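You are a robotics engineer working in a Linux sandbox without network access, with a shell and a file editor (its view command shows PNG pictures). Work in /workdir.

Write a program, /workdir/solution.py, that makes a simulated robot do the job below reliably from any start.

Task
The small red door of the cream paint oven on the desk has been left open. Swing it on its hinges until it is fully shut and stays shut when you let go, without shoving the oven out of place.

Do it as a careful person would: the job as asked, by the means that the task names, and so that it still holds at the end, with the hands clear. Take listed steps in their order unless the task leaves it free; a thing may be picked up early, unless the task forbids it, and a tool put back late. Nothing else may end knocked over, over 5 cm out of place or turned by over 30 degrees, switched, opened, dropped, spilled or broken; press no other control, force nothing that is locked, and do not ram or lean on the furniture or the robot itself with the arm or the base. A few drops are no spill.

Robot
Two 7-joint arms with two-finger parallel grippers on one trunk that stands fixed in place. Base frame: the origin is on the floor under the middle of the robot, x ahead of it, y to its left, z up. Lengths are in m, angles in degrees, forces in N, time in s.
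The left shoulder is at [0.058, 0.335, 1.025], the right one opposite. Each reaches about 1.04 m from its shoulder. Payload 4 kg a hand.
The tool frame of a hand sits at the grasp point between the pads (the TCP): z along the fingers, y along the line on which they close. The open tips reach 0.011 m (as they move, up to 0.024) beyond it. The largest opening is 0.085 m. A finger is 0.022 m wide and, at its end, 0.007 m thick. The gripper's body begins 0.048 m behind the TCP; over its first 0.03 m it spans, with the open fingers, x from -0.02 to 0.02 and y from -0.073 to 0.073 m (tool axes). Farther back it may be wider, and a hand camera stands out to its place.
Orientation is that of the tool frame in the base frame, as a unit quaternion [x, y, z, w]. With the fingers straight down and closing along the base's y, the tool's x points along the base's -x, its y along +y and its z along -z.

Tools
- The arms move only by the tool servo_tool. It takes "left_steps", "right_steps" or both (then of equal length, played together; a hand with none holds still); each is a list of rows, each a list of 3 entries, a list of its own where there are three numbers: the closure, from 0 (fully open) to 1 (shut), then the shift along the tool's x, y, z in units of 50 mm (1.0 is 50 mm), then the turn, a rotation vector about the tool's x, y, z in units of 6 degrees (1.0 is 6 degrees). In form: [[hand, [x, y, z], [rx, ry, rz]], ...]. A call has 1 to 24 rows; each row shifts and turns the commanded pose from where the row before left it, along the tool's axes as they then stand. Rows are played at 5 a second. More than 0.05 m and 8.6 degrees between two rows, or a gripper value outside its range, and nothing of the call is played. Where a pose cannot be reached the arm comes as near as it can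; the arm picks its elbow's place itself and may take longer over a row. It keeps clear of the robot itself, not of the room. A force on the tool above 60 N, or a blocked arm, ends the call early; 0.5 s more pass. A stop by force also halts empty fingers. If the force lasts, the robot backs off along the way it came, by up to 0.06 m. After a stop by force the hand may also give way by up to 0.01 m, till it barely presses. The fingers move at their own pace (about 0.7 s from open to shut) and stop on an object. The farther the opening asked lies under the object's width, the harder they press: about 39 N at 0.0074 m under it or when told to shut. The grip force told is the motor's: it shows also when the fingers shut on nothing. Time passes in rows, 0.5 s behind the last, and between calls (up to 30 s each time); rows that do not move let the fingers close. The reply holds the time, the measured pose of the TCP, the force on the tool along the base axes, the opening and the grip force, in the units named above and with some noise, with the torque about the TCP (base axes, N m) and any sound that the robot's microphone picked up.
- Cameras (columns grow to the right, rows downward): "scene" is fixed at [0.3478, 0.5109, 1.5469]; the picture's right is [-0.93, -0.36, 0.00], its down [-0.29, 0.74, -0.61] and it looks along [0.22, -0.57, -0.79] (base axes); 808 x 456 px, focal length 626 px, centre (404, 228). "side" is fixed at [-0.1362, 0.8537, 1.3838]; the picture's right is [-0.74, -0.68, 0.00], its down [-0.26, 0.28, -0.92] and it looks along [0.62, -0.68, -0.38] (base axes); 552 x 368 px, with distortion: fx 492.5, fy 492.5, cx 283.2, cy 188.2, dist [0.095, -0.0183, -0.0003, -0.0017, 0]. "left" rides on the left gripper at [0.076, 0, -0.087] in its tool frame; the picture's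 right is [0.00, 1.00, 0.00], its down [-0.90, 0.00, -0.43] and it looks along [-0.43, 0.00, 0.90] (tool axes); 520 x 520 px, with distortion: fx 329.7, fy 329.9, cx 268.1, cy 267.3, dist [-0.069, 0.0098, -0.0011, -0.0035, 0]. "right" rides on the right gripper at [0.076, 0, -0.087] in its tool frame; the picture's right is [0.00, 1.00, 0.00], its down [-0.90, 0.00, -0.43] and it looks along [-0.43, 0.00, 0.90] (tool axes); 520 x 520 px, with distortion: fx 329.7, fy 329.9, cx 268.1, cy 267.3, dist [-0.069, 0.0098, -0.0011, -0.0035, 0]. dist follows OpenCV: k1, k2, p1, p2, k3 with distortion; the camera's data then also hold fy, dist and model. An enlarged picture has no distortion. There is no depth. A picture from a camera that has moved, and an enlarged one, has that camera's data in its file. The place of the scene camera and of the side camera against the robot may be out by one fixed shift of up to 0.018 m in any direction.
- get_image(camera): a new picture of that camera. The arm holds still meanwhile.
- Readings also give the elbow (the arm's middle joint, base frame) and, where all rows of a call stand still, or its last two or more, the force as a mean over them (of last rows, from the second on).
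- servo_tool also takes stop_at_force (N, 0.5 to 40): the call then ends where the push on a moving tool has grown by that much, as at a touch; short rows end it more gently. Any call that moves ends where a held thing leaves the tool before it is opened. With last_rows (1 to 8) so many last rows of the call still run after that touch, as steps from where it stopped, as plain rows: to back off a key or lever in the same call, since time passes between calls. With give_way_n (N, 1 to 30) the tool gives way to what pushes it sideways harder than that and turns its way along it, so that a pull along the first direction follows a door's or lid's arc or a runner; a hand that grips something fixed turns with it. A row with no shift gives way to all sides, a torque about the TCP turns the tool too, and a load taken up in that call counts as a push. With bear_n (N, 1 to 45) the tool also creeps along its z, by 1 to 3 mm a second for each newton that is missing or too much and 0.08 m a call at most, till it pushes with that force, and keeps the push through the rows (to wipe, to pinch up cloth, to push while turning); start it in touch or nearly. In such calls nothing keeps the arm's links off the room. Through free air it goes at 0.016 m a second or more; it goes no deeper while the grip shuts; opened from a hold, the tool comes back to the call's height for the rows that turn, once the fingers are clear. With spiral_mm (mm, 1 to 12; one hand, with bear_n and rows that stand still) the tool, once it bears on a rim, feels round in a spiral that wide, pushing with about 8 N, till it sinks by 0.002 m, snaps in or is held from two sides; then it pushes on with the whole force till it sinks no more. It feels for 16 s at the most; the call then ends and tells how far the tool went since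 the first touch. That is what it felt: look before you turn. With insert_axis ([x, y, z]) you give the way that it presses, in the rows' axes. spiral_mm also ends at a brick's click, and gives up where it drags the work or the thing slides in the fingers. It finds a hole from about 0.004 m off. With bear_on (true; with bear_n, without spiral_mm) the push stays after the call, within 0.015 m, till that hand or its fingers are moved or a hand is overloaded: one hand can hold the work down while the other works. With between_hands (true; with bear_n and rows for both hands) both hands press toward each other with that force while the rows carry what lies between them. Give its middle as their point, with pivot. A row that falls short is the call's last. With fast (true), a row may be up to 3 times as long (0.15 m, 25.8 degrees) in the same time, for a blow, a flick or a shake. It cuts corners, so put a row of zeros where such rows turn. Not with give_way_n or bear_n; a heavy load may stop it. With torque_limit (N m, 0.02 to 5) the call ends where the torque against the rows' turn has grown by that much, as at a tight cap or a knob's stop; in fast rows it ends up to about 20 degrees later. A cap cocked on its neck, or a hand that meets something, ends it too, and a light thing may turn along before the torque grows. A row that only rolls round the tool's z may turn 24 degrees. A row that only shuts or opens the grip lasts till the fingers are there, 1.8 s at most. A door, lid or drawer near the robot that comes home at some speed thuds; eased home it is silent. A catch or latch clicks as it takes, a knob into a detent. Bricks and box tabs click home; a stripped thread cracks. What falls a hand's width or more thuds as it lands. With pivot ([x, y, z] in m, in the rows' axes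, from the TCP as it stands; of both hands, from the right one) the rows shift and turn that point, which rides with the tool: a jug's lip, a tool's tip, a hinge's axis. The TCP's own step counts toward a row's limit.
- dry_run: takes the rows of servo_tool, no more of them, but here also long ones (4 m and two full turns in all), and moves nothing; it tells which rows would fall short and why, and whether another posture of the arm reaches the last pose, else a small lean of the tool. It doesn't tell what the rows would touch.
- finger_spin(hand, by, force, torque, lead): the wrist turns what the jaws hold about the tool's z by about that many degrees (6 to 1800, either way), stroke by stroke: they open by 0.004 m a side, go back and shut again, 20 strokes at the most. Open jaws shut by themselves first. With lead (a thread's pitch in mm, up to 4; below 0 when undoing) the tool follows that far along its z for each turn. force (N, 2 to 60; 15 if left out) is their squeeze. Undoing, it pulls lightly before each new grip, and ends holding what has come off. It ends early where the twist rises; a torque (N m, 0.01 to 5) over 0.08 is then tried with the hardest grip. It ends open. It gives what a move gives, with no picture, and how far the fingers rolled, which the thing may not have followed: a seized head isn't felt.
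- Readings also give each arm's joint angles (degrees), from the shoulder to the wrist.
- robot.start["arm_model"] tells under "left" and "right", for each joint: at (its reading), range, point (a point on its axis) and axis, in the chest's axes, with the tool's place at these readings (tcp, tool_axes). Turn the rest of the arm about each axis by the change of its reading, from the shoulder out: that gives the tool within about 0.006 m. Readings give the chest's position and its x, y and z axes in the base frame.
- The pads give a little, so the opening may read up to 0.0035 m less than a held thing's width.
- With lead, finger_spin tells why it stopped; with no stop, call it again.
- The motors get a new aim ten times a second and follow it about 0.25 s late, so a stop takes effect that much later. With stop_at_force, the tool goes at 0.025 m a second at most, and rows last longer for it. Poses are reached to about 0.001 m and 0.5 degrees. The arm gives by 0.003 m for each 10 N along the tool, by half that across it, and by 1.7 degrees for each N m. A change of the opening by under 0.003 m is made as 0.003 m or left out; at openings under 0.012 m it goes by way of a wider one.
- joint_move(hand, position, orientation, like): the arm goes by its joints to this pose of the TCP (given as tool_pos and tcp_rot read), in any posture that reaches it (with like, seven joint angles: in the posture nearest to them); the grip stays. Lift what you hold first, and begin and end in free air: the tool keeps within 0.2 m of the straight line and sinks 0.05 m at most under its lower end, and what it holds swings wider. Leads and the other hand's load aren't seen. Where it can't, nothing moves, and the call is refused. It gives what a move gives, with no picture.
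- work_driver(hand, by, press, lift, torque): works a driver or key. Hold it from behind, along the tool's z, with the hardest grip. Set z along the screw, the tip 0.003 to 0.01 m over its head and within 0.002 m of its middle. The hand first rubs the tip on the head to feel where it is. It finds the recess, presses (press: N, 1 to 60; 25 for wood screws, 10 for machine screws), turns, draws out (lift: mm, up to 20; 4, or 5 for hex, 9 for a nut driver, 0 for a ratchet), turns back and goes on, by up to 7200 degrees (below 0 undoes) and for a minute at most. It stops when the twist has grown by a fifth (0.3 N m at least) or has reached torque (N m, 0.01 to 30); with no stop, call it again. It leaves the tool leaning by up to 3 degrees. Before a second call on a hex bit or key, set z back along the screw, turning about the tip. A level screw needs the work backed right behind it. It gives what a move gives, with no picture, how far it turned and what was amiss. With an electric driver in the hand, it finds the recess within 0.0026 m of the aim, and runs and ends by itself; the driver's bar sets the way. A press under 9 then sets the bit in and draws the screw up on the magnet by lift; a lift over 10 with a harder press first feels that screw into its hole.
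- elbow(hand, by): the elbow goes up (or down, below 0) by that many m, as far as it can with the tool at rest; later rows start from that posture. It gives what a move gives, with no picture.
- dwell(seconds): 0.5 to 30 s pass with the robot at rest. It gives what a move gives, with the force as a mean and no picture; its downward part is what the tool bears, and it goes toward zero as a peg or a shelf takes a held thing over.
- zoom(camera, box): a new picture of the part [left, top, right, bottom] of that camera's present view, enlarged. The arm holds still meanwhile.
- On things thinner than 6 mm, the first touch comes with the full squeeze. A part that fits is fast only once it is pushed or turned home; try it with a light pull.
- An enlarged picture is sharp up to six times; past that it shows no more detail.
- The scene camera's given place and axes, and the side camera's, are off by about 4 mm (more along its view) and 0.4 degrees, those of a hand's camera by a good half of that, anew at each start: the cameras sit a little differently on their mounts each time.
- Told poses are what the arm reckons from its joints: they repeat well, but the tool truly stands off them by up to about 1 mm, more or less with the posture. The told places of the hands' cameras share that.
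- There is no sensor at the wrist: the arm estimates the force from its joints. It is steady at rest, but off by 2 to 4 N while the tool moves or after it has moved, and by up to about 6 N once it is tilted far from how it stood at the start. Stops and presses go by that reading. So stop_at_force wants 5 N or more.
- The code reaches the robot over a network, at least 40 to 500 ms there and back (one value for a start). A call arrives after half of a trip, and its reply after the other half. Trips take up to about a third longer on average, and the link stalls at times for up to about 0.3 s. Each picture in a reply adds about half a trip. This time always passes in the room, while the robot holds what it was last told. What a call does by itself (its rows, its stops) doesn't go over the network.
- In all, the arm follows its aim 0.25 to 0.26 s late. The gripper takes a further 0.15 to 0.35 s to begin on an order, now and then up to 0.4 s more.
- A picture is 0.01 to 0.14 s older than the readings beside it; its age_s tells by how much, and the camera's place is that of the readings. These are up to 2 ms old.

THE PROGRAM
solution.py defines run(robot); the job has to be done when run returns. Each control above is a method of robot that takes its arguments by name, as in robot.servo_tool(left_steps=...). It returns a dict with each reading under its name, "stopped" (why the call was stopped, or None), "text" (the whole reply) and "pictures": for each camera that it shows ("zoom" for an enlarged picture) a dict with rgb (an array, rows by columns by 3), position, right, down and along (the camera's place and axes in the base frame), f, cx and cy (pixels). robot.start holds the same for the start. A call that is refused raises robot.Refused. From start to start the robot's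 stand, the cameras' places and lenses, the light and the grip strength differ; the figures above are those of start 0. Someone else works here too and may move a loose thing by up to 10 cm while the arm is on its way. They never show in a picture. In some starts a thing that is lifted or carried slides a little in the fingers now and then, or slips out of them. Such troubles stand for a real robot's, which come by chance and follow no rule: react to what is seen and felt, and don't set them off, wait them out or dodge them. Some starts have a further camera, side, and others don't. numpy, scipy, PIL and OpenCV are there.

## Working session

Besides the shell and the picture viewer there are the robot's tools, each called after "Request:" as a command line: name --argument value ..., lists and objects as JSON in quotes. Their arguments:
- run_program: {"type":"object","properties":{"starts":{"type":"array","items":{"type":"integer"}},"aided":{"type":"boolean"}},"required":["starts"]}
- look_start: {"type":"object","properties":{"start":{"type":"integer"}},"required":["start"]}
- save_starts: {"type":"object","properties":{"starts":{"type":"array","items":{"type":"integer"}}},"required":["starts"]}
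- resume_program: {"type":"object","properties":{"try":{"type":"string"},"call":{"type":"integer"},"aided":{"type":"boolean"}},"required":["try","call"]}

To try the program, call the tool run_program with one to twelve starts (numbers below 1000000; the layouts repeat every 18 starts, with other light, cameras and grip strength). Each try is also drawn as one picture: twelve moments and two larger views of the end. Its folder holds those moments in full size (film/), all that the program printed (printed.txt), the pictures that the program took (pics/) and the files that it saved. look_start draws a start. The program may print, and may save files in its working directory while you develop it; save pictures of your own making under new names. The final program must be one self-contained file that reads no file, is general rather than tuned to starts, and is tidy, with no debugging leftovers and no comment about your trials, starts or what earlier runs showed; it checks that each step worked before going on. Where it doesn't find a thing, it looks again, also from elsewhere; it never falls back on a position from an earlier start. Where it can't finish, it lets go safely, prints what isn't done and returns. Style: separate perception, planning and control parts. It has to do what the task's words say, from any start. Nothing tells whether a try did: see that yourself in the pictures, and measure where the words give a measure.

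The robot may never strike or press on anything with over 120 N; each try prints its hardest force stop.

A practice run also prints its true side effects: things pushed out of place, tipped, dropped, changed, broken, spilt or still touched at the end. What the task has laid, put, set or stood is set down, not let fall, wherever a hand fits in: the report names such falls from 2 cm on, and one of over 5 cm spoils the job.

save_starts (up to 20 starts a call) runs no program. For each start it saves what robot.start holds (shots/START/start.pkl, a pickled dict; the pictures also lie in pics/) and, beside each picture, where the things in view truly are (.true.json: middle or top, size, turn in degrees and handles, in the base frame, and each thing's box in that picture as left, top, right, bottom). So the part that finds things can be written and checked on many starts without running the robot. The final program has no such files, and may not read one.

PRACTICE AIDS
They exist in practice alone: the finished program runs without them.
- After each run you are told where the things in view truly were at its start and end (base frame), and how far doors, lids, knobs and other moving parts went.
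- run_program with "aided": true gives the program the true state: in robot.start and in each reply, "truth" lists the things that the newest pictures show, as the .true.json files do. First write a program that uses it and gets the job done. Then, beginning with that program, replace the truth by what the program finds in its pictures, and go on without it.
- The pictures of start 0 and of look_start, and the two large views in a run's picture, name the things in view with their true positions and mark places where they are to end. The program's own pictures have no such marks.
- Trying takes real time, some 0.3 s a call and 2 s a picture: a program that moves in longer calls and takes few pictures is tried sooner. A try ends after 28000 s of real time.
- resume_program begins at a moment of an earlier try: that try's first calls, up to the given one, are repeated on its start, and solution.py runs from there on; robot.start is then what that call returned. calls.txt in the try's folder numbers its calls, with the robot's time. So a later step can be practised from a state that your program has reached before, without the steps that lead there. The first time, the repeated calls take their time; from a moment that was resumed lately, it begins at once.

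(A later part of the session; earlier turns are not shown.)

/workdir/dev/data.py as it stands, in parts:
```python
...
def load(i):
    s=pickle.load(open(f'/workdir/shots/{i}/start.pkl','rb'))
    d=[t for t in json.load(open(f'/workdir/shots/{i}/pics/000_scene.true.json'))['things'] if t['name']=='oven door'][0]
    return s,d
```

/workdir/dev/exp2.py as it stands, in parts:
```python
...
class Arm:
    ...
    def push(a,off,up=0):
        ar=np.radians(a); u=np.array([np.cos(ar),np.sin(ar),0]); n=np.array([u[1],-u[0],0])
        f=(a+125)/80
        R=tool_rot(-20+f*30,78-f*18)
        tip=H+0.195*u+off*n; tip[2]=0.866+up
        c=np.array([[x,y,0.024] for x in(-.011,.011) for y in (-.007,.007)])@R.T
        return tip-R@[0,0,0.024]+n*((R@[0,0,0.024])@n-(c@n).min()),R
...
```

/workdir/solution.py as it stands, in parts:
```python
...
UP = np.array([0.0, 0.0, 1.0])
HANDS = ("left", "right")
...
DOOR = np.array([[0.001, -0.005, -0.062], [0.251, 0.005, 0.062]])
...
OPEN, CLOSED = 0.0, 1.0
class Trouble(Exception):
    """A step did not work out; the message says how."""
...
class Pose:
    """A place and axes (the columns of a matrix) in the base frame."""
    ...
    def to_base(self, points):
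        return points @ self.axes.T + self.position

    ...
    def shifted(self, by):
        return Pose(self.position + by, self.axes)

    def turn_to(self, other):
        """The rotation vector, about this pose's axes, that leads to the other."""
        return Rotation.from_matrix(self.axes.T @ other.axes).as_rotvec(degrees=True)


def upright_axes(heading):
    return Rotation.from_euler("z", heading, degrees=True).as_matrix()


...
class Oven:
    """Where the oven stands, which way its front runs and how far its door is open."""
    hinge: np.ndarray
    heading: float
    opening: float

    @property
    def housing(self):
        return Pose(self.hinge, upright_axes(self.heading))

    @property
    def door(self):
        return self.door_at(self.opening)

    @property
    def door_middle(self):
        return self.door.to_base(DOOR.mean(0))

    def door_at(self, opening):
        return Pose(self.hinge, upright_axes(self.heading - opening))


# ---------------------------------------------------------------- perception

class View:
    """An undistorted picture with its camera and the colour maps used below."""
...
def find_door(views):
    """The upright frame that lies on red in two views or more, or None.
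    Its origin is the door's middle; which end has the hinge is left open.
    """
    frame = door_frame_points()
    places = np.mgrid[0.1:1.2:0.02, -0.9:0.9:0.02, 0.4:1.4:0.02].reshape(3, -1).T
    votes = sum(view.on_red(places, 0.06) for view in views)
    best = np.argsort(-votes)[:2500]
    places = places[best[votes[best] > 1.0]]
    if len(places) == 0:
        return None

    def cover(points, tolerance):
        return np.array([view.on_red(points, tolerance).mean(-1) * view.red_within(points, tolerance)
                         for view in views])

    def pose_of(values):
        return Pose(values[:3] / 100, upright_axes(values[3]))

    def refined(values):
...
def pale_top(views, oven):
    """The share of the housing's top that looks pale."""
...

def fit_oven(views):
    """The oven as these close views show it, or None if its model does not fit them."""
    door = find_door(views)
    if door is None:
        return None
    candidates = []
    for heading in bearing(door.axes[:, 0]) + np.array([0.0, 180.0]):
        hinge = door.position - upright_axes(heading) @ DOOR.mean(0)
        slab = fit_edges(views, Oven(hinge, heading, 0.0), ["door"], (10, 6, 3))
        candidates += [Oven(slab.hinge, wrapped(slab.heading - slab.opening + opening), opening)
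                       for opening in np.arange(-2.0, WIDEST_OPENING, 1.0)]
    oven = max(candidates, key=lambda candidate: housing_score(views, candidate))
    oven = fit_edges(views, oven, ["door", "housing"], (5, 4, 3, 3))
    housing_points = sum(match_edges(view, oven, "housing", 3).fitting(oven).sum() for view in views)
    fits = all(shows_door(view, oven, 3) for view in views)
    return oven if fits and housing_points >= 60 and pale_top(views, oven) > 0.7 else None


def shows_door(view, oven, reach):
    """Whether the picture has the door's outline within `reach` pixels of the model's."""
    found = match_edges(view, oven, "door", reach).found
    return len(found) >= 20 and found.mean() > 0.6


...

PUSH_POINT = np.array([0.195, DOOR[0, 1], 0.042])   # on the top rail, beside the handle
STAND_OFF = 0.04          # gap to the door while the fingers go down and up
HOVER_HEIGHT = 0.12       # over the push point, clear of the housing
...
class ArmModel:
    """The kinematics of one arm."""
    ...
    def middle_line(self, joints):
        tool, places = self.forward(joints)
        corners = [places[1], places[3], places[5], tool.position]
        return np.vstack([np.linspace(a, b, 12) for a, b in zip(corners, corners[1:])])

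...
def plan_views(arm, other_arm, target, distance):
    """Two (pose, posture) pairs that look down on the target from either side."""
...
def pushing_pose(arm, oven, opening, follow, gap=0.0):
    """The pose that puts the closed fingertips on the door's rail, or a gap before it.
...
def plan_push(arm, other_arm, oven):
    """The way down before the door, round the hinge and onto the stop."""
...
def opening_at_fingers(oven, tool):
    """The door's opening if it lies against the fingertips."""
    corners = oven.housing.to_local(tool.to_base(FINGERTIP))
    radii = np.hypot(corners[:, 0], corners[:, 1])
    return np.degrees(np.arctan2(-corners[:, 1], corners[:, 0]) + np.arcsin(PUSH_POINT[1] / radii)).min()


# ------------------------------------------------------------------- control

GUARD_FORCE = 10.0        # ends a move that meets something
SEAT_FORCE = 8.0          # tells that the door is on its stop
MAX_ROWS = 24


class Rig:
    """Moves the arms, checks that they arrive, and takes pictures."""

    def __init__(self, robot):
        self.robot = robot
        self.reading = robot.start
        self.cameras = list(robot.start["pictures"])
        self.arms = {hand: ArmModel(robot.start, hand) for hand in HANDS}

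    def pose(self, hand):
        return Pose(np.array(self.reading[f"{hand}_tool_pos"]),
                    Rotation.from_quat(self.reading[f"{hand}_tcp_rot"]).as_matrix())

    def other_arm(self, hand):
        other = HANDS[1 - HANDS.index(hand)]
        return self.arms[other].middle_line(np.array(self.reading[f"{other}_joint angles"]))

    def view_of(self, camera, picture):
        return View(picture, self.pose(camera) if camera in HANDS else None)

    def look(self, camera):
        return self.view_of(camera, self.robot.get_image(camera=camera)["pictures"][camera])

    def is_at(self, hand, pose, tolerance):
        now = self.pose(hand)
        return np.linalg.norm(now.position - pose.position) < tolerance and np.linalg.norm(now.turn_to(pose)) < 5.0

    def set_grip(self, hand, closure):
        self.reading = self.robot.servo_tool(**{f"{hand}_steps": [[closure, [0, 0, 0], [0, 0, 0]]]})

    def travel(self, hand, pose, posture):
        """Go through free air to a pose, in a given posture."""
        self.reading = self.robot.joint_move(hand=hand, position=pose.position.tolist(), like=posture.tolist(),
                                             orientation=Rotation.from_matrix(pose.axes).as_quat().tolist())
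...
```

View /workdir/runs/007_start0/film.png

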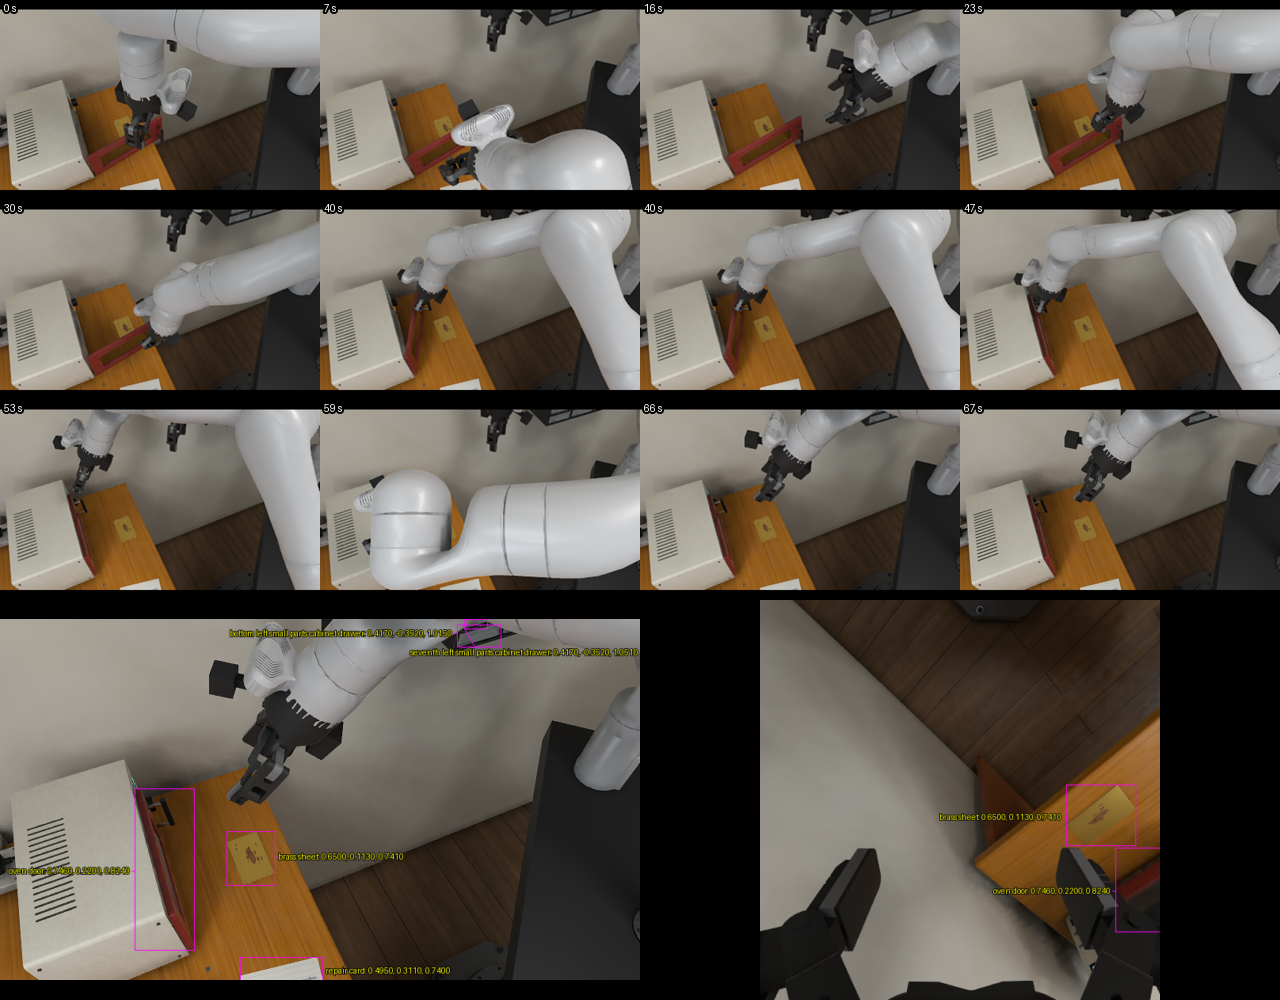

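```bash
cd /workdir && cp solution.py dev/solution_v1.py && python3 - <<'EOF'
src = open('solution.py').read()
head = src[:src.index('# ------------------------------------------------------------------- control')]
head = head.replace("DOOR[0, 1], 0.042])", "DOOR[0, 1], 0.040])")
head = head.replace('''    @property
    def door_middle(self):
        return self.door.to_base(DOOR.mean(0))

    def door_at(self, opening):
        return Pose(self.hinge, upright_axes(self.heading - opening))
''', '''    def door_at(self, opening):
        return Pose(self.hinge, upright_axes(self.heading - opening))

    def door_middle(self, opening):
        return self.door_at(opening).to_base(DOOR.mean(0))
''')
tail = '''# ------------------------------------------------------------------- control

GUARD_FORCE = 10.0        # ends a move that meets something
SEAT_FORCE = 8.0          # tells that the door is on its stop
SEAT_WITHIN = 1.5         # a stop that is felt at a wider opening is an obstacle
STEP, EASE_STEP = 0.012, 0.0015
MAX_ROWS = 24
WIDEST_GRIP = 0.085


class Rig:
    """Moves the arms, checks that they arrive, and takes pictures."""

    def __init__(self, robot):
        self.robot = robot
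        self.reading = robot.start
        self.arms = {hand: ArmModel(robot.start, hand) for hand in HANDS}
        self.cameras = list(robot.start["pictures"])
        self.first_views = [self.view_of(camera, robot.start) for camera in self.cameras]

    def call(self, control, **arguments):
        try:
            return getattr(self.robot, control)(**arguments)
        except self.robot.Refused as refusal:
            raise Trouble(f"{control} was refused ({refusal})") from refusal

    def pose(self, hand):
        return Pose(np.array(self.reading[f"{hand}_tool_pos"]),
                    Rotation.from_quat(self.reading[f"{hand}_tcp_rot"]).as_matrix())

    def other_arm(self, hand):
        other = HANDS[1 - HANDS.index(hand)]
        return self.arms[other].middle_line(np.array(self.reading[f"{other}_joint angles"]))

    def view_of(self, camera, reply):
        return View(reply["pictures"][camera], self.pose(camera) if camera in HANDS else None)

    def look(self, camera):
        return self.view_of(camera, self.call("get_image", camera=camera))

    def look_around(self):
        return [self.look(camera) for camera in self.cameras]

    def is_at(self, hand, pose, tolerance):
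        now = self.pose(hand)
        return np.linalg.norm(now.position - pose.position) < tolerance and np.linalg.norm(now.turn_to(pose)) < 5.0

    def set_grip(self, hand, closure):
        for _ in range(3):
            self.reading = self.call("servo_tool", **{f"{hand}_steps": [[closure, [0, 0, 0], [0, 0, 0]]]})
            if abs(self.reading[f"{hand}_width"] - (1 - closure) * WIDEST_GRIP) < 0.006:
                return
        raise Trouble("the fingers did not get to their place")

    def travel(self, hand, pose, posture):
        """Go through free air to a pose, in a given posture."""
        self.reading = self.call("joint_move", hand=hand, position=pose.position.tolist(), like=posture.tolist(),
                                 orientation=Rotation.from_matrix(pose.axes).as_quat().tolist())
        if self.reading["stopped"] or not self.is_at(hand, pose, 0.01):
            raise Trouble("the arm did not get to where it was sent")

    def follow(self, hand, poses, closure, step, stop_force=None):
        """Pass through the poses in rows of at most `step`; False if the move was stopped."""
        rows, now = [], self.pose(hand)
        for pose in poses:
            shift, turn = pose.position - now.position, now.turn_to(pose)
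            count = int(max(np.linalg.norm(shift) / step, np.linalg.norm(turn) / 4.0)) + 1
            for done in np.arange(count) / count:
                axes = now.axes @ Rotation.from_rotvec(done * turn, degrees=True).as_matrix()
                rows.append([closure, (shift @ axes / count / 0.05).tolist(), (turn / count / 6.0).tolist()])
            now = pose
        options = {} if stop_force is None else {"stop_at_force": stop_force}
        for first in range(0, len(rows), MAX_ROWS):
            self.reading = self.call("servo_tool", **{f"{hand}_steps": rows[first:first + MAX_ROWS]}, **options)
            if self.reading["stopped"]:
                return False
        return True

    def move(self, hand, poses, closure, what, stop_force=GUARD_FORCE):
        """Pass through the poses, where nothing is meant to stop the hand."""
        if not self.follow(hand, poses, closure, STEP, stop_force):
            raise Trouble(f"the hand met resistance while {what}")
        if not self.is_at(hand, poses[-1], 0.01):
            raise Trouble(f"the arm fell short while {what}")

    def rise_to(self, hand, height, closure):
        pose = self.pose(hand)
        if pose.position[2] < height - 0.01:
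            self.move(hand, [pose.shifted((height - pose.position[2]) * UP)], closure, "rising")


def withdraw(rig, hand, oven):
    """Back off the door, then rise above the oven."""
    tool = rig.pose(hand)
    away = tool.shifted(-STAND_OFF * oven.door_at(opening_at_fingers(oven, tool)).axes[:, 1])
    rig.move(hand, [away, away.shifted(HOVER_HEIGHT * UP)], CLOSED, "leaving the door", stop_force=None)


def push_door(rig, hand, oven):
    """Swing the door onto its stop and let go of it."""
    plan = plan_push(rig.arms[hand], rig.other_arm(hand), oven)
    rig.travel(hand, plan.hover, plan.posture)
    rig.set_grip(hand, CLOSED)
    if not shows_door(rig.look(hand), oven, 10):
        raise Trouble("the door is no longer where it was measured")
    try:
        rig.move(hand, [plan.lowered], CLOSED, "going down before the door")
        rig.move(hand, plan.swing, CLOSED, "swinging the door")
        passed = rig.follow(hand, plan.ease, CLOSED, EASE_STEP, SEAT_FORCE)
        if passed or opening_at_fingers(oven, rig.pose(hand)) > SEAT_WITHIN:
            raise Trouble("the door's stop was not felt in its place")
    finally:
        withdraw(rig, hand, oven)


# ------------------------------------------------------------------- the job

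ATTEMPTS = 4
VIEW_DISTANCES = (0.42, 0.46, 0.38)
SHUT_WITHIN = 1.0         # the largest measured opening that counts as shut
IN_PLACE_WITHIN = 0.015


def search_door(rig, views):
    """The door's middle; if these views do not show it, look again with the hands drawn up and back."""
    door = find_door(views)
    for hand in 2 * HANDS:
        if door is not None:
            break
        earlier, pose = rig.look(hand), rig.pose(hand)
        homeward = -pose.position * [1, 1, 0] / np.linalg.norm(pose.position[:2])
        rig.follow(hand, [pose.shifted(0.07 * UP + 0.06 * homeward)], OPEN, STEP, GUARD_FORCE)
        door = find_door([earlier] + rig.look_around())
    if door is None:
        raise Trouble("no red door is to be seen")
    return door.position


def measure_oven(rig, hand, target):
    """Look at the door from two places above it and fit the oven's model; else look from others."""
    rig.rise_to(hand, target[2] + 0.16, OPEN)
    rig.set_grip(hand, OPEN)
    for distance in VIEW_DISTANCES:
        views = []
        for pose, posture in plan_views(rig.arms[hand], rig.other_arm(hand), target, distance):
            rig.travel(hand, pose, posture)
            views.append(rig.look(hand))
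        oven = fit_oven(views)
        if oven is not None:
            return oven
        door = find_door(rig.look_around())
        if door is not None:
            target = door.position
    raise Trouble("the oven was not made out in the close pictures")


def shut_door(rig):
    """Measure, push and measure again, till the door is seen to stay shut without the hand."""
    target = search_door(rig, rig.first_views)
    hand = min(HANDS, key=lambda name: np.linalg.norm(target - rig.arms[name].shoulder))
    oven = None
    for _ in range(ATTEMPTS):
        try:
            before, oven = oven or measure_oven(rig, hand, target), None
            target = before.door_middle(before.opening)
            push_door(rig, hand, before)
            target = before.door_middle(0.0)
            oven = measure_oven(rig, hand, target)
        except Trouble as trouble:
            print(f"Looking again: {trouble}.")
            continue
        if np.linalg.norm(oven.hinge - before.hinge) > IN_PLACE_WITHIN:
            print("The oven no longer stands where it did before the push.")
        if oven.opening < SHUT_WITHIN:
            break
    return oven or measure_oven(rig, hand, target)


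def run(robot):
    try:
        oven = shut_door(Rig(robot))
    except Trouble as trouble:
        print(f"Not done: the oven's door was not seen to be shut; {trouble}.")
        return
    if oven.opening < SHUT_WITHIN:
        print(f"The door is shut (measured opening {oven.opening:.1f} degrees) and the hand is clear.")
    else:
        print(f"Not done: the oven's door still stands {oven.opening:.0f} degrees open.")
'''
open('solution.py','w').write(head+tail)
EOF
python3 -m pyflakes solution.py 2>&1; python3 -c "import ast;ast.parse(open('/workdir/solution.py').read())"; awk 'length>120' solution.py; cat dev/data.py; cat dev/t_fine0.py; grep -n "door_middle" -r dev/*.py
```

```text
python3.13: No module named pyflakes
import pickle,json,glob,numpy as np
def load(i):
    s=pickle.load(open(f'/workdir/shots/{i}/start.pkl','rb'))
    d=[t for t in json.load(open(f'/workdir/shots/{i}/pics/000_scene.true.json'))['things'] if t['name']=='oven door'][0]
    return s,d
import sys,time; sys.path[:0]=['dev','.']
from data import *; import solution as S
log=pickle.load(open('runs/004_start11/log.pkl','rb'))
L=[s['pictures']['left'] for s in log if 'left' in s['pictures']]
def V(p):
    v=S.View(p); v.last_clear_row=291; return v
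for pair in (L[:2],L[-2:]):
    t=time.time(); print(S.fit_oven([V(p) for p in pair]),time.time()-t)
class R: pass
np.set_printoptions(precision=0,suppress=True,linewidth=150)
from scipy.spatial.distance import cdist
for i in range(58):
    s,d=load(i); r=R(); r.start=s; rig=S.Rig(r); t=time.time()
    ov=S.Oven(np.r_[d['pivot'][:2],0.824],-45,80); A=rig.arms['left']; O=rig.other_arm('left')
    a=S.plan_views(A,O,ov.door_middle,0.42); b=S.plan_views(A,O,S.Oven(ov.hinge,-45,0).door_middle,0.42)
    p=S.plan_push(A,O,ov); t=time.time()-t
    cl=[cdist(A.middle_line(q),O).min() for _,q in a+b]+[min(cdist(A.middle_line(A.solve(x,p.posture)),O).min() for x in p.swing[::6])]
    print(i,'%.1fs'%t,np.array(cl)*1000,round(S.bearing(p.ease[0].axes[:,2])),*(([q for _,q in a+b]+[p.posture]) if i<4 else []))
dev/solution_v1.py:88:    def door_middle(self):
dev/solution_v1.py:656:                target = Oven(oven.hinge, oven.heading, 0.0).door_middle
dev/t_coarse.py:11:    print(i,np.round((door.position-ov.door_middle)*1000),'%.1f'%((S.bearing(door.axes[:,0])-55+90)%180-90),np.round([v.on_red(door.to_base(S.door_frame_points()),.02).mean() for v in views],2),'%.1fs'%(time.time()-t))
dev/t_fine0.py:15:    a=S.plan_views(A,O,ov.door_middle,0.42); b=S.plan_views(A,O,S.Oven(ov.hinge,-45,0).door_middle,0.42)
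```

```bash
cd /workdir && python3 - <<'EOF'
src = open('solution.py').read()
head = src[:src.index('# ------------------------------------------------------------------- the job')]
old = head[head.index('def fit_oven(views):'):head.index('def shows_door(')]
new = old.replace('''    """The oven as these close views show it, or None if its model does not fit them."""''','''    """The oven as these close views show it."""''')
new = new.replace('''        return None
''','''        raise Trouble("the close pictures do not show the door")
''')
new = new.replace('''    fits = all(shows_door(view, oven, 3) for view in views)
    return oven if fits and housing_points >= 60 and pale_top(views, oven) > 0.7 else None
''','''    if housing_points < 60 or pale_top(views, oven) < 0.7 or not all(shows_door(view, oven, 3) for view in views):
        raise Trouble("the oven's model does not fit the close pictures")
    return oven
''')
head = head.replace(old,new)
head = head.replace('''def withdraw(rig, hand, oven):''','''def take_close_views(rig, hand, target, distance):
    """Pictures of the hand's camera from two places above the target."""
    rig.rise_to(hand, target[2] + SAFE_HEIGHT, OPEN)
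    rig.set_grip(hand, OPEN)
    views = []
    for pose, posture in plan_views(rig.arms[hand], rig.other_arm(hand), target, distance):
        rig.travel(hand, pose, posture)
        views.append(rig.look(hand))
    return views


def withdraw(rig, hand, oven):''')
head = head.replace('''STEP, EASE_STEP = 0.012, 0.0015
''','''SAFE_HEIGHT = 0.17        # over the door's middle, from which the arm may travel freely
STEP, EASE_STEP = 0.012, 0.0015
''')
tail = '''# ------------------------------------------------------------------- the job

MOST_PUSHES = 4
VIEW_DISTANCES = (0.42, 0.44, 0.40, 0.47)
SHUT_WITHIN = 1.0         # the largest measured opening that counts as shut
IN_PLACE_WITHIN = 0.015


def search_door(rig, views):
    """The door's middle; if these views do not show it, look again with the hands drawn up and back."""
    door = find_door(views)
    for hand in 2 * HANDS:
        if door is not None:
            break
        earlier, pose = rig.look(hand), rig.pose(hand)
        homeward = -pose.position * [1, 1, 0] / np.linalg.norm(pose.position[:2])
        rig.follow(hand, [pose.shifted(0.07 * UP + 0.06 * homeward)], OPEN, STEP, GUARD_FORCE)
        door = find_door([earlier] + rig.look_around())
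    if door is None:
        raise Trouble("no red door is to be seen")
    return door.position


def measure_oven(rig, hand, target):
    """The oven as close pictures show it; where they fail, find the door anew and look from other places."""
    for distance in VIEW_DISTANCES:
        try:
            return fit_oven(take_close_views(rig, hand, target, distance))
        except Trouble as trouble:
            print(f"Looking again: {trouble}.")
            door = find_door(rig.look_around())
            target = target if door is None else door.position
    raise Trouble("the oven could not be measured")


def shut_door(rig):
    """Push till the door is felt on its stop and seen to stay there. Returns the oven as last seen."""
    target = search_door(rig, rig.first_views)
    hand = min(HANDS, key=lambda name: np.linalg.norm(target - rig.arms[name].shoulder))
    oven = measure_oven(rig, hand, target)
    for _ in range(MOST_PUSHES):
        before, seated = oven, True
        try:
            push_door(rig, hand, before)
        except Trouble as trouble:
            print(f"Looking again: {trouble}.")
            seated = False
        oven = measure_oven(rig, hand, before.door_middle(0.0 if seated else before.opening / 2))
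        if np.linalg.norm(oven.hinge - before.hinge) > IN_PLACE_WITHIN:
            print("The oven no longer stands where it was last measured.")
        if seated and oven.opening < SHUT_WITHIN:
            break
    return oven


def run(robot):
    try:
        oven = shut_door(Rig(robot))
    except Trouble as trouble:
        print(f"Not done: the oven's door was not seen to be shut; {trouble}.")
        return
    if oven.opening < SHUT_WITHIN:
        print(f"The door is shut (measured opening {oven.opening:.1f} degrees) and the hand is clear.")
    else:
        print(f"Not done: the oven's door still stands {oven.opening:.0f} degrees open.")
'''
open('solution.py','w').write(head+tail)
EOF
awk 'length>120' solution.py; cp solution.py dev/solution_v2.py
cat > dev/t_degenerate.py <<'EOF'
import sys,time,copy; sys.path[:0]=['dev','.']
from data import *; import solution as S
s,d=load(0)
class Refused(Exception): pass
class Fake:
    """no motion model: pictures are grey or noise"""
    Refused=Refused
    def __init__(self,mode):
        self.start=copy.deepcopy(s); self.mode=mode; self.n=0; self.state=dict(self.start)
        if mode!='late':
            for p in self.start['pictures'].values(): p['rgb']=self.rgb(p)
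    def rgb(self,p):
        if self.mode=='noise': return np.random.randint(0,255,p['rgb'].shape).astype(np.uint8)
        if self.mode=='red': return np.full(p['rgb'].shape,[150,30,30],np.uint8)
        return np.full(p['rgb'].shape,120,np.uint8)
    def get_image(self,camera):
        self.n+=1; p=dict(self.start['pictures'][camera]); p['rgb']=self.rgb(p); return {'pictures':{camera:p}}
    def servo_tool(self,**k): self.n+=1; return {**self.state,'stopped':None}
    def joint_move(self,hand,position,orientation,like):
        self.n+=1
        if self.mode=='late' and self.n<4: raise Refused('cannot')
        self.state[hand+'_tool_pos']=position; self.state[hand+'_tcp_rot']=orientation; return {**self.state,'stopped':None}
for m in ('grey','noise','red','late'):
    r=Fake(m); t=time.time(); print('==',m); S.run(r); print(r.n,'calls %.1fs'%(time.time()-t))
EOF
python3 dev/t_degenerate.py
```

```text
== grey
Not done: the oven's door was not seen to be shut; no red door is to be seen.
24 calls 1.0s
== noise
Not done: the oven's door was not seen to be shut; no red door is to be seen.
24 calls 1.0s
== red
Looking again: the arm fell short while rising.
Looking again: the arm fell short while rising.
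Looking again: the arm fell short while rising.
Looking again: the arm fell short while rising.
Not done: the oven's door was not seen to be shut; the oven could not be measured.
32 calls 11.3s
== late
Looking again: joint_move was refused (cannot).
Looking again: the close pictures do not show the door.
Looking again: the close pictures do not show the door.
Looking again: the close pictures do not show the door.
Not done: the oven's door was not seen to be shut; the oven could not be measured.
33 calls 2.4s
```

```bash
cd /workdir && cp dev/solution_v2.py solution.py && cat >> solution.py <<'EOF'


# ---- temporary fault injection
_run, _plan_push, _fit, _search = run, plan_push, fit_oven, search_door
_count = {"plan": 0, "fit": 0}


def search_door(rig, views):
    return _search(rig, views[:1])


def fit_oven(views):
    oven = _fit(views)
    _count["fit"] += 1
    print("FIT", _count["fit"], np.round(oven.hinge, 4), round(oven.heading, 2), round(oven.opening, 2))
    if _count["fit"] == 1:
        oven = Oven(oven.hinge + [0.03, -0.02, 0], oven.heading, oven.opening)
    return oven


def plan_push(arm, other, oven):
    plan = _plan_push(arm, other, oven)
    _count["plan"] += 1
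    end = {2: 25.0, 3: 2.5}.get(_count["plan"])
    if end:
        ops = np.linspace(oven.opening + 2, end + 1, int((oven.opening - end) / 3) + 2)
        plan.swing = [pushing_pose(arm, oven, o, 0.45) for o in ops]
        plan.ease = [pushing_pose(arm, oven, end, 0.45)]
    return plan


def run(robot):
    get = robot.get_image

    def logged(camera):
        r = get(camera=camera)
        print("  truth", camera, [{k: v for k, v in t.items() if k not in ("name", "box", "size", "handles")} for t in r.get("truth", []) if t["name"] == "oven door"][:1])
        return r

    class Proxy:
        def __getattr__(self, name):
            return logged if name == "get_image" else getattr(robot, name)
    _run(Proxy())
EOF
python3 -c "import solution"
```

```text
(no output)
```

Request:
run_program --starts '[1,2]' --aided true

```text
start 1: the program ran to its end; ended at 159 s after 55 calls; force stops 0; side effects: none; picture: runs/008_start1/film.png
truly, at the start (base frame, m): oven door middle [0.65, 0.277, 0.824], turned to 80.0 degrees (shut 0.0, open 110.0); bottom left small parts cabinet drawer middle [0.488, -0.282, 1.015], slid to 0.0 (shut 0.0, open 0.125); seventh left small parts cabinet drawer middle [0.488, -0.282, 1.051], slid to 0.0 (shut 0.0, open 0.125); sixth left small parts cabinet drawer middle [0.488, -0.282, 1.088], slid to 0.0 (shut 0.0, open 0.125); fifth left small parts cabinet drawer middle [0.488, -0.282, 1.124], slid to 0.0 (shut 0.0, open 0.125); fourth left small parts cabinet drawer middle [0.488, -0.282, 1.161], slid to 0.0 (shut 0.0, open 0.125); third left small parts cabinet drawer middle [0.488, -0.282, 1.197], slid to 0.0 (shut 0.0, open 0.125); bottom second small parts cabinet drawer middle [0.419, -0.35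, 1.015], slid to 0.0 (shut 0.0, open 0.125); seventh second small parts cabinet drawer middle [0.419, -0.35, 1.051], slid to 0.0 (shut 0.0, open 0.125); sixth second small parts cabinet drawer middle [0.419, -0.35, 1.088], slid to 0.0 (shut 0.0, open 0.125); fifth second small parts cabinet drawer middle [0.419, -0.35, 1.124], slid to 0.0 (shut 0.0, open 0.125); repair card middle [0.566, 0.382, 0.74], turned 35.0 degrees; fourth second small parts cabinet drawer middle [0.419, -0.35, 1.161], slid to 0.0 (shut 0.0, open 0.125); third second small parts cabinet drawer middle [0.419, -0.35, 1.197], slid to 0.0 (shut 0.0, open 0.125); ink pad middle [0.678, 0.502, 0.748], turned -45.0 degrees; bottom third small parts cabinet drawer middle [0.35, -0.419, 1.015], slid to 0.0 (shut 0.0, open 0.125)
truly, at the end (base frame, m): oven door middle [0.817, 0.291, 0.824], turned to 0.0 degrees (shut 0.0, open 110.0); bottom left small parts cabinet drawer middle [0.488, -0.282, 1.015], slid to 0.0 (shut 0.0, open 0.125); seventh left small parts cabinet drawer middle [0.488, -0.282, 1.051], slid to 0.0 (shut 0.0, open 0.125); sixth left small parts cabinet drawer middle [0.488, -0.282, 1.088], slid to 0.0 (shut 0.0, open 0.125); fifth left small parts cabinet drawer middle [0.488, -0.282, 1.124], slid to 0.0 (shut 0.0, open 0.125); fourth left small parts cabinet drawer middle [0.488, -0.282, 1.161], slid to 0.0 (shut 0.0, open 0.125); third left small parts cabinet drawer middle [0.488, -0.282, 1.197], slid to 0.0 (shut 0.0, open 0.125); bottom second small parts cabinet drawer middle [0.419, -0.35, 1.015], slid to 0.0 (shut 0.0, open 0.125); seventh second small parts cabinet drawer middle [0.419, -0.35, 1.051], slid to 0.0 (shut 0.0, open 0.125); sixth second small parts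 cabinet drawer middle [0.419, -0.35, 1.088], slid to 0.0 (shut 0.0, open 0.125); fifth second small parts cabinet drawer middle [0.419, -0.35, 1.124], slid to 0.0 (shut 0.0, open 0.125); fourth second small parts cabinet drawer middle [0.419, -0.35, 1.161], slid to 0.0 (shut 0.0, open 0.125); third second small parts cabinet drawer middle [0.419, -0.35, 1.197], slid to 0.0 (shut 0.0, open 0.125); brass sheet middle [0.721, 0.184, 0.741], turned -45.0 degrees; bottom third small parts cabinet drawer middle [0.35, -0.419, 1.015], slid to 0.0 (shut 0.0, open 0.125); seventh third small parts cabinet drawer middle [0.35, -0.419, 1.051], slid to 0.0 (shut 0.0, open 0.125)
truly, parts that move: oven door turns from 0 (shut) to 110 (open) degrees: 80 at the start, -0 to 80 on the way, 0 at the end; bottom left small parts cabinet drawer slides from 0 (shut) to 125 (open) mm: 0 at the start, 0 to 0 on the way, 0 at the end; seventh left small parts cabinet drawer slides from 0 (shut) to 125 (open) mm: 0 at the start, 0 to 0 on the way, 0 at the end; sixth left small parts cabinet drawer slides from 0 (shut) to 125 (open) mm: 0 at the start, 0 to 0 on the way, 0 at the end; fifth left small parts cabinet drawer slides from 0 (shut) to 125 (open) mm: 0 at the start, 0 to 0 on the way, 0 at the end; fourth left small parts cabinet drawer slides from 0 (shut) to 125 (open) mm: 0 at the start, 0 to 0 on the way, 0 at the end; third left small parts cabinet drawer slides from 0 (shut) to 125 (open) mm: 0 at the start, 0 to 0 on the way, 0 at the end; bottom second small parts cabinet drawer slides from 0 (shut) to 125 (open) mm: 0 at the start, 0 to 0 on the way, 0 at the end
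80.0, 'shut_open': [0.0, 110.0]}]
FIT 1 [0.7213 0.3835 0.8199] -44.91 80.04
  truth left [{'centre': [0.65, 0.277, 0.824], 'moves': 'turns', 'axis': [0.0, 0.0, -1.0], 'pivot': [0.725, 0.384, 0.82], 'now': 80.0, 'shut_open': [0.0, 110.0]}]
Looking again: the door is no longer where it was measured.
  truth left [{'centre': [0.65, 0.277, 0.824], 'moves': 'turns', 'axis': [0.0, 0.0, -1.0], 'pivot': [0.725, 0.384, 0.82], 'now': 80.0, 'shut_open': [0.0, 110.0]}]
  truth left [{'centre': [0.65, 0.277, 0.824], 'moves': 'turns', 'axis': [0.0, 0.0, -1.0], 'pivot': [0.725, 0.384, 0.82], 'now': 80.0, 'shut_open': [0.0, 110.0]}]
FIT 2 [0.7216 0.3843 0.8193] -44.97 79.93
The oven no longer stands where it was last measured.
  truth left [{'centre': [0.65, 0.277, 0.824], 'moves': 'turns', 'axis': [0.0, 0.0, -1.0], 'pivot': [0.725, 0.384, 0.82], 'now': 80.0, 'shut_open': [0.0, 110.0]}]
Looking again: the door's stop was not felt in its place.
  truth left [{'centre': [0.767, 0.26, 0.824], 'moves': 'turns', 'axis': [0.0, 0.0, -1.0], 'pivot': [0.725, 0.384, 0.82], 'now': 26.0, 'shut_open': [0.0, 110.0]}]
  truth left [{'centre': [0.767, 0.26, 0.824], 'moves': 'turns', 'axis': [0.0, 0.0, -1.0], 'pivot': [0.725, 0.384, 0.82], 'now': 26.0, 'shut_open': [0.0, 110.0]}]
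FIT 3 [0.7224 0.3845 0.8192] -45.04 26.02
  truth left [{'centre': [0.767, 0.26, 0.824], 'moves': 'turns', 'axis': [0.0, 0.0, -1.0], 'pivot': [0.725, 0.384, 0.82], 'now': 26.0, 'shut_open': [0.0, 110.0]}]
Looking again: the door's stop was not felt in its place.
  truth left [{'centre': [0.812, 0.286, 0.824], 'moves': 'turns', 'axis': [0.0, 0.0, -1.0], 'pivot': [0.725, 0.384, 0.82], 'now': 3.2, 'shut_open': [0.0, 110.0]}]
  truth left [{'centre': [0.812, 0.286, 0.824], 'moves': 'turns', 'axis': [0.0, 0.0, -1.0], 'pivot': [0.725, 0.384, 0.82], 'now': 3.2, 'shut_open': [0.0, 110.0]}]
FIT 4 [0.7222 0.3846 0.8187] -45.02 3.11
  truth left [{'centre': [0.812, 0.286, 0.824], 'moves': 'turns', 'axis': [0.0, 0.0, -1.0], 'pivot': [0.725, 0.384, 0.82], 'now': 3.2, 'shut_open': [0.0, 110.0]}]
  truth left [{'centre': [0.817, 0.291, 0.824], 'moves': 'turns', 'axis': [0.0, 0.0, -1.0], 'pivot': [0.725, 0.384, 0.82], 'now': 0.0, 'shut_open': [0.0, 110.0]}]
  truth left [{'centre': [0.817, 0.291, 0.824], 'moves': 'turns', 'axis': [0.0, 0.0, -1.0], 'pivot': [0.725, 0.384, 0.82], 'now': 0.0, 'shut_open': [0.0, 110.0]}]
FIT 5 [0.7224 0.3838 0.8185] -45.03 -0.1
The door is shut (measured opening -0.1 degrees) and the hand is clear.

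start 2: the program ran to its end; ended at 150 s after 55 calls; force stops 0; side effects: none; picture: runs/008_start2/film.png
truly, at the start (base frame, m): oven door middle [0.65, 0.206, 0.824], turned to 80.0 degrees (shut 0.0, open 110.0); bottom left small parts cabinet drawer middle [0.488, -0.352, 1.015], slid to 0.0 (shut 0.0, open 0.125); seventh left small parts cabinet drawer middle [0.488, -0.352, 1.051], slid to 0.0 (shut 0.0, open 0.125); sixth left small parts cabinet drawer middle [0.488, -0.352, 1.088], slid to 0.0 (shut 0.0, open 0.125); fifth left small parts cabinet drawer middle [0.488, -0.352, 1.124], slid to 0.0 (shut 0.0, open 0.125); fourth left small parts cabinet drawer middle [0.488, -0.352, 1.161], slid to 0.0 (shut 0.0, open 0.125); bottom second small parts cabinet drawer middle [0.419, -0.421, 1.015], slid to 0.0 (shut 0.0, open 0.125); seventh second small parts cabinet drawer middle [0.419, -0.421, 1.051], slid to 0.0 (shut 0.0, open 0.125); sixth second small parts cabinet drawer middle [0.419, -0.421, 1.088], slid to 0.0 (shut 0.0, open 0.125); second left small parts cabinet drawer middle [0.488, -0.352, 1.234], slid to 0.0 (shut 0.0, open 0.125); repair card middle [0.566, 0.311, 0.74], turned 35.0 degrees; fifth second small parts cabinet drawer middle [0.419, -0.421, 1.124], slid to 0.0 (shut 0.0, open 0.125); top left small parts cabinet drawer middle [0.488, -0.352, 1.27], slid to 0.0 (shut 0.0, open 0.125); third second small parts cabinet drawer middle [0.419, -0.421, 1.197], slid to 0.0 (shut 0.0, open 0.125); second second small parts cabinet drawer middle [0.419, -0.421, 1.234], slid to 0.0 (shut 0.0, open 0.125); ink pad middle [0.678, 0.431, 0.748], turned -45.0 degrees
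truly, at the end (base frame, m): oven door middle [0.817, 0.22, 0.824], turned to 0.0 degrees (shut 0.0, open 110.0); bottom left small parts cabinet drawer middle [0.488, -0.352, 1.015], slid to 0.0 (shut 0.0, open 0.125); seventh left small parts cabinet drawer middle [0.488, -0.352, 1.051], slid to 0.0 (shut 0.0, open 0.125); sixth left small parts cabinet drawer middle [0.488, -0.352, 1.088], slid to 0.0 (shut 0.0, open 0.125); fifth left small parts cabinet drawer middle [0.488, -0.352, 1.124], slid to 0.0 (shut 0.0, open 0.125); fourth left small parts cabinet drawer middle [0.488, -0.352, 1.161], slid to 0.0 (shut 0.0, open 0.125); bottom second small parts cabinet drawer middle [0.419, -0.421, 1.015], slid to 0.0 (shut 0.0, open 0.125); seventh second small parts cabinet drawer middle [0.419, -0.421, 1.051], slid to 0.0 (shut 0.0, open 0.125); sixth second small parts cabinet drawer middle [0.419, -0.421, 1.088], slid to 0.0 (shut 0.0, open 0.125); second left small parts cabinet drawer middle [0.488, -0.352, 1.234], slid to 0.0 (shut 0.0, open 0.125); fifth second small parts cabinet drawer middle [0.419, -0.421, 1.124], slid to 0.0 (shut 0.0, open 0.125); top left small parts cabinet drawer middle [0.488, -0.352, 1.27], slid to 0.0 (shut 0.0, open 0.125); third second small parts cabinet drawer middle [0.419, -0.421, 1.197], slid to 0.0 (shut 0.0, open 0.125); brass sheet middle [0.721, 0.113, 0.741], turned -45.0 degrees; second second small parts cabinet drawer middle [0.419, -0.421, 1.234], slid to 0.0 (shut 0.0, open 0.125); bottom third small parts cabinet drawer middle [0.351, -0.489, 1.015], slid to 0.0 (shut 0.0, open 0.125)
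truly, parts that move: oven door turns from 0 (shut) to 110 (open) degrees: 80 at the start, -0 to 80 on the way, 0 at the end; bottom left small parts cabinet drawer slides from 0 (shut) to 125 (open) mm: 0 at the start, 0 to 0 on the way, 0 at the end; seventh left small parts cabinet drawer slides from 0 (shut) to 125 (open) mm: 0 at the start, 0 to 0 on the way, 0 at the end; sixth left small parts cabinet drawer slides from 0 (shut) to 125 (open) mm: 0 at the start, 0 to 0 on the way, 0 at the end; fifth left small parts cabinet drawer slides from 0 (shut) to 125 (open) mm: 0 at the start, 0 to 0 on the way, 0 at the end; fourth left small parts cabinet drawer slides from 0 (shut) to 125 (open) mm: 0 at the start, 0 to 0 on the way, 0 at the end; bottom second small parts cabinet drawer slides from 0 (shut) to 125 (open) mm: 0 at the start, 0 to 0 on the way, 0 at the end; seventh second small parts cabinet drawer slides from 0 (shut) to 125 (open) mm: 0 at the start, 0 to 0 on the way, 0 at the end
now': 80.0, 'shut_open': [0.0, 110.0]}]
FIT 1 [0.726  0.3121 0.8289] -45.03 80.5
  truth left [{'centre': [0.65, 0.206, 0.824], 'moves': 'turns', 'axis': [0.0, 0.0, -1.0], 'pivot': [0.725, 0.313, 0.82], 'now': 80.0, 'shut_open': [0.0, 110.0]}]
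Looking again: the door is no longer where it was measured.
  truth left [{'centre': [0.65, 0.206, 0.824], 'moves': 'turns', 'axis': [0.0, 0.0, -1.0], 'pivot': [0.725, 0.313, 0.82], 'now': 80.0, 'shut_open': [0.0, 110.0]}]
  truth left [{'centre': [0.65, 0.206, 0.824], 'moves': 'turns', 'axis': [0.0, 0.0, -1.0], 'pivot': [0.725, 0.313, 0.82], 'now': 80.0, 'shut_open': [0.0, 110.0]}]
FIT 2 [0.7271 0.3134 0.8275] -45.33 79.86
The oven no longer stands where it was last measured.
  truth left [{'centre': [0.65, 0.206, 0.824], 'moves': 'turns', 'axis': [0.0, 0.0, -1.0], 'pivot': [0.725, 0.313, 0.82], 'now': 80.0, 'shut_open': [0.0, 110.0]}]
Looking again: the door's stop was not felt in its place.
  truth left [{'centre': [0.77, 0.19, 0.824], 'moves': 'turns', 'axis': [0.0, 0.0, -1.0], 'pivot': [0.725, 0.313, 0.82], 'now': 24.8, 'shut_open': [0.0, 110.0]}]
  truth left [{'centre': [0.77, 0.19, 0.824], 'moves': 'turns', 'axis': [0.0, 0.0, -1.0], 'pivot': [0.725, 0.313, 0.82], 'now': 24.8, 'shut_open': [0.0, 110.0]}]
FIT 3 [0.727  0.3131 0.8271] -45.2 24.72
  truth left [{'centre': [0.77, 0.19, 0.824], 'moves': 'turns', 'axis': [0.0, 0.0, -1.0], 'pivot': [0.725, 0.313, 0.82], 'now': 24.8, 'shut_open': [0.0, 110.0]}]
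Looking again: the door's stop was not felt in its place.
  truth left [{'centre': [0.813, 0.216, 0.824], 'moves': 'turns', 'axis': [0.0, 0.0, -1.0], 'pivot': [0.725, 0.313, 0.82], 'now': 2.4, 'shut_open': [0.0, 110.0]}]
  truth left [{'centre': [0.813, 0.216, 0.824], 'moves': 'turns', 'axis': [0.0, 0.0, -1.0], 'pivot': [0.725, 0.313, 0.82], 'now': 2.4, 'shut_open': [0.0, 110.0]}]
FIT 4 [0.7268 0.3128 0.8277] -45.23 2.11
  truth left [{'centre': [0.813, 0.216, 0.824], 'moves': 'turns', 'axis': [0.0, 0.0, -1.0], 'pivot': [0.725, 0.313, 0.82], 'now': 2.4, 'shut_open': [0.0, 110.0]}]
  truth left [{'centre': [0.817, 0.22, 0.824], 'moves': 'turns', 'axis': [0.0, 0.0, -1.0], 'pivot': [0.725, 0.313, 0.82], 'now': 0.0, 'shut_open': [0.0, 110.0]}]
  truth left [{'centre': [0.817, 0.22, 0.824], 'moves': 'turns', 'axis': [0.0, 0.0, -1.0], 'pivot': [0.725, 0.313, 0.82], 'now': 0.0, 'shut_open': [0.0, 110.0]}]
FIT 5 [0.7267 0.3127 0.828 ] -45.23 -0.38
The door is shut (measured opening -0.4 degrees) and the hand is clear.
```

```bash
cd /workdir && cp dev/solution_v2.py solution.py && grep -n "DBG\|truth\|temporary\|open(" solution.py; grep -n "print(" solution.py; md5sum solution.py
```

```text
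655:            print(f"Looking again: {trouble}.")
671:            print(f"Looking again: {trouble}.")
675:            print("The oven no longer stands where it was last measured.")
685:        print(f"Not done: the oven's door was not seen to be shut; {trouble}.")
688:        print(f"The door is shut (measured opening {oven.opening:.1f} degrees) and the hand is clear.")
690:        print(f"Not done: the oven's door still stands {oven.opening:.0f} degrees open.")
7962f389298b94987b48b9a1293bca67  solution.py
```

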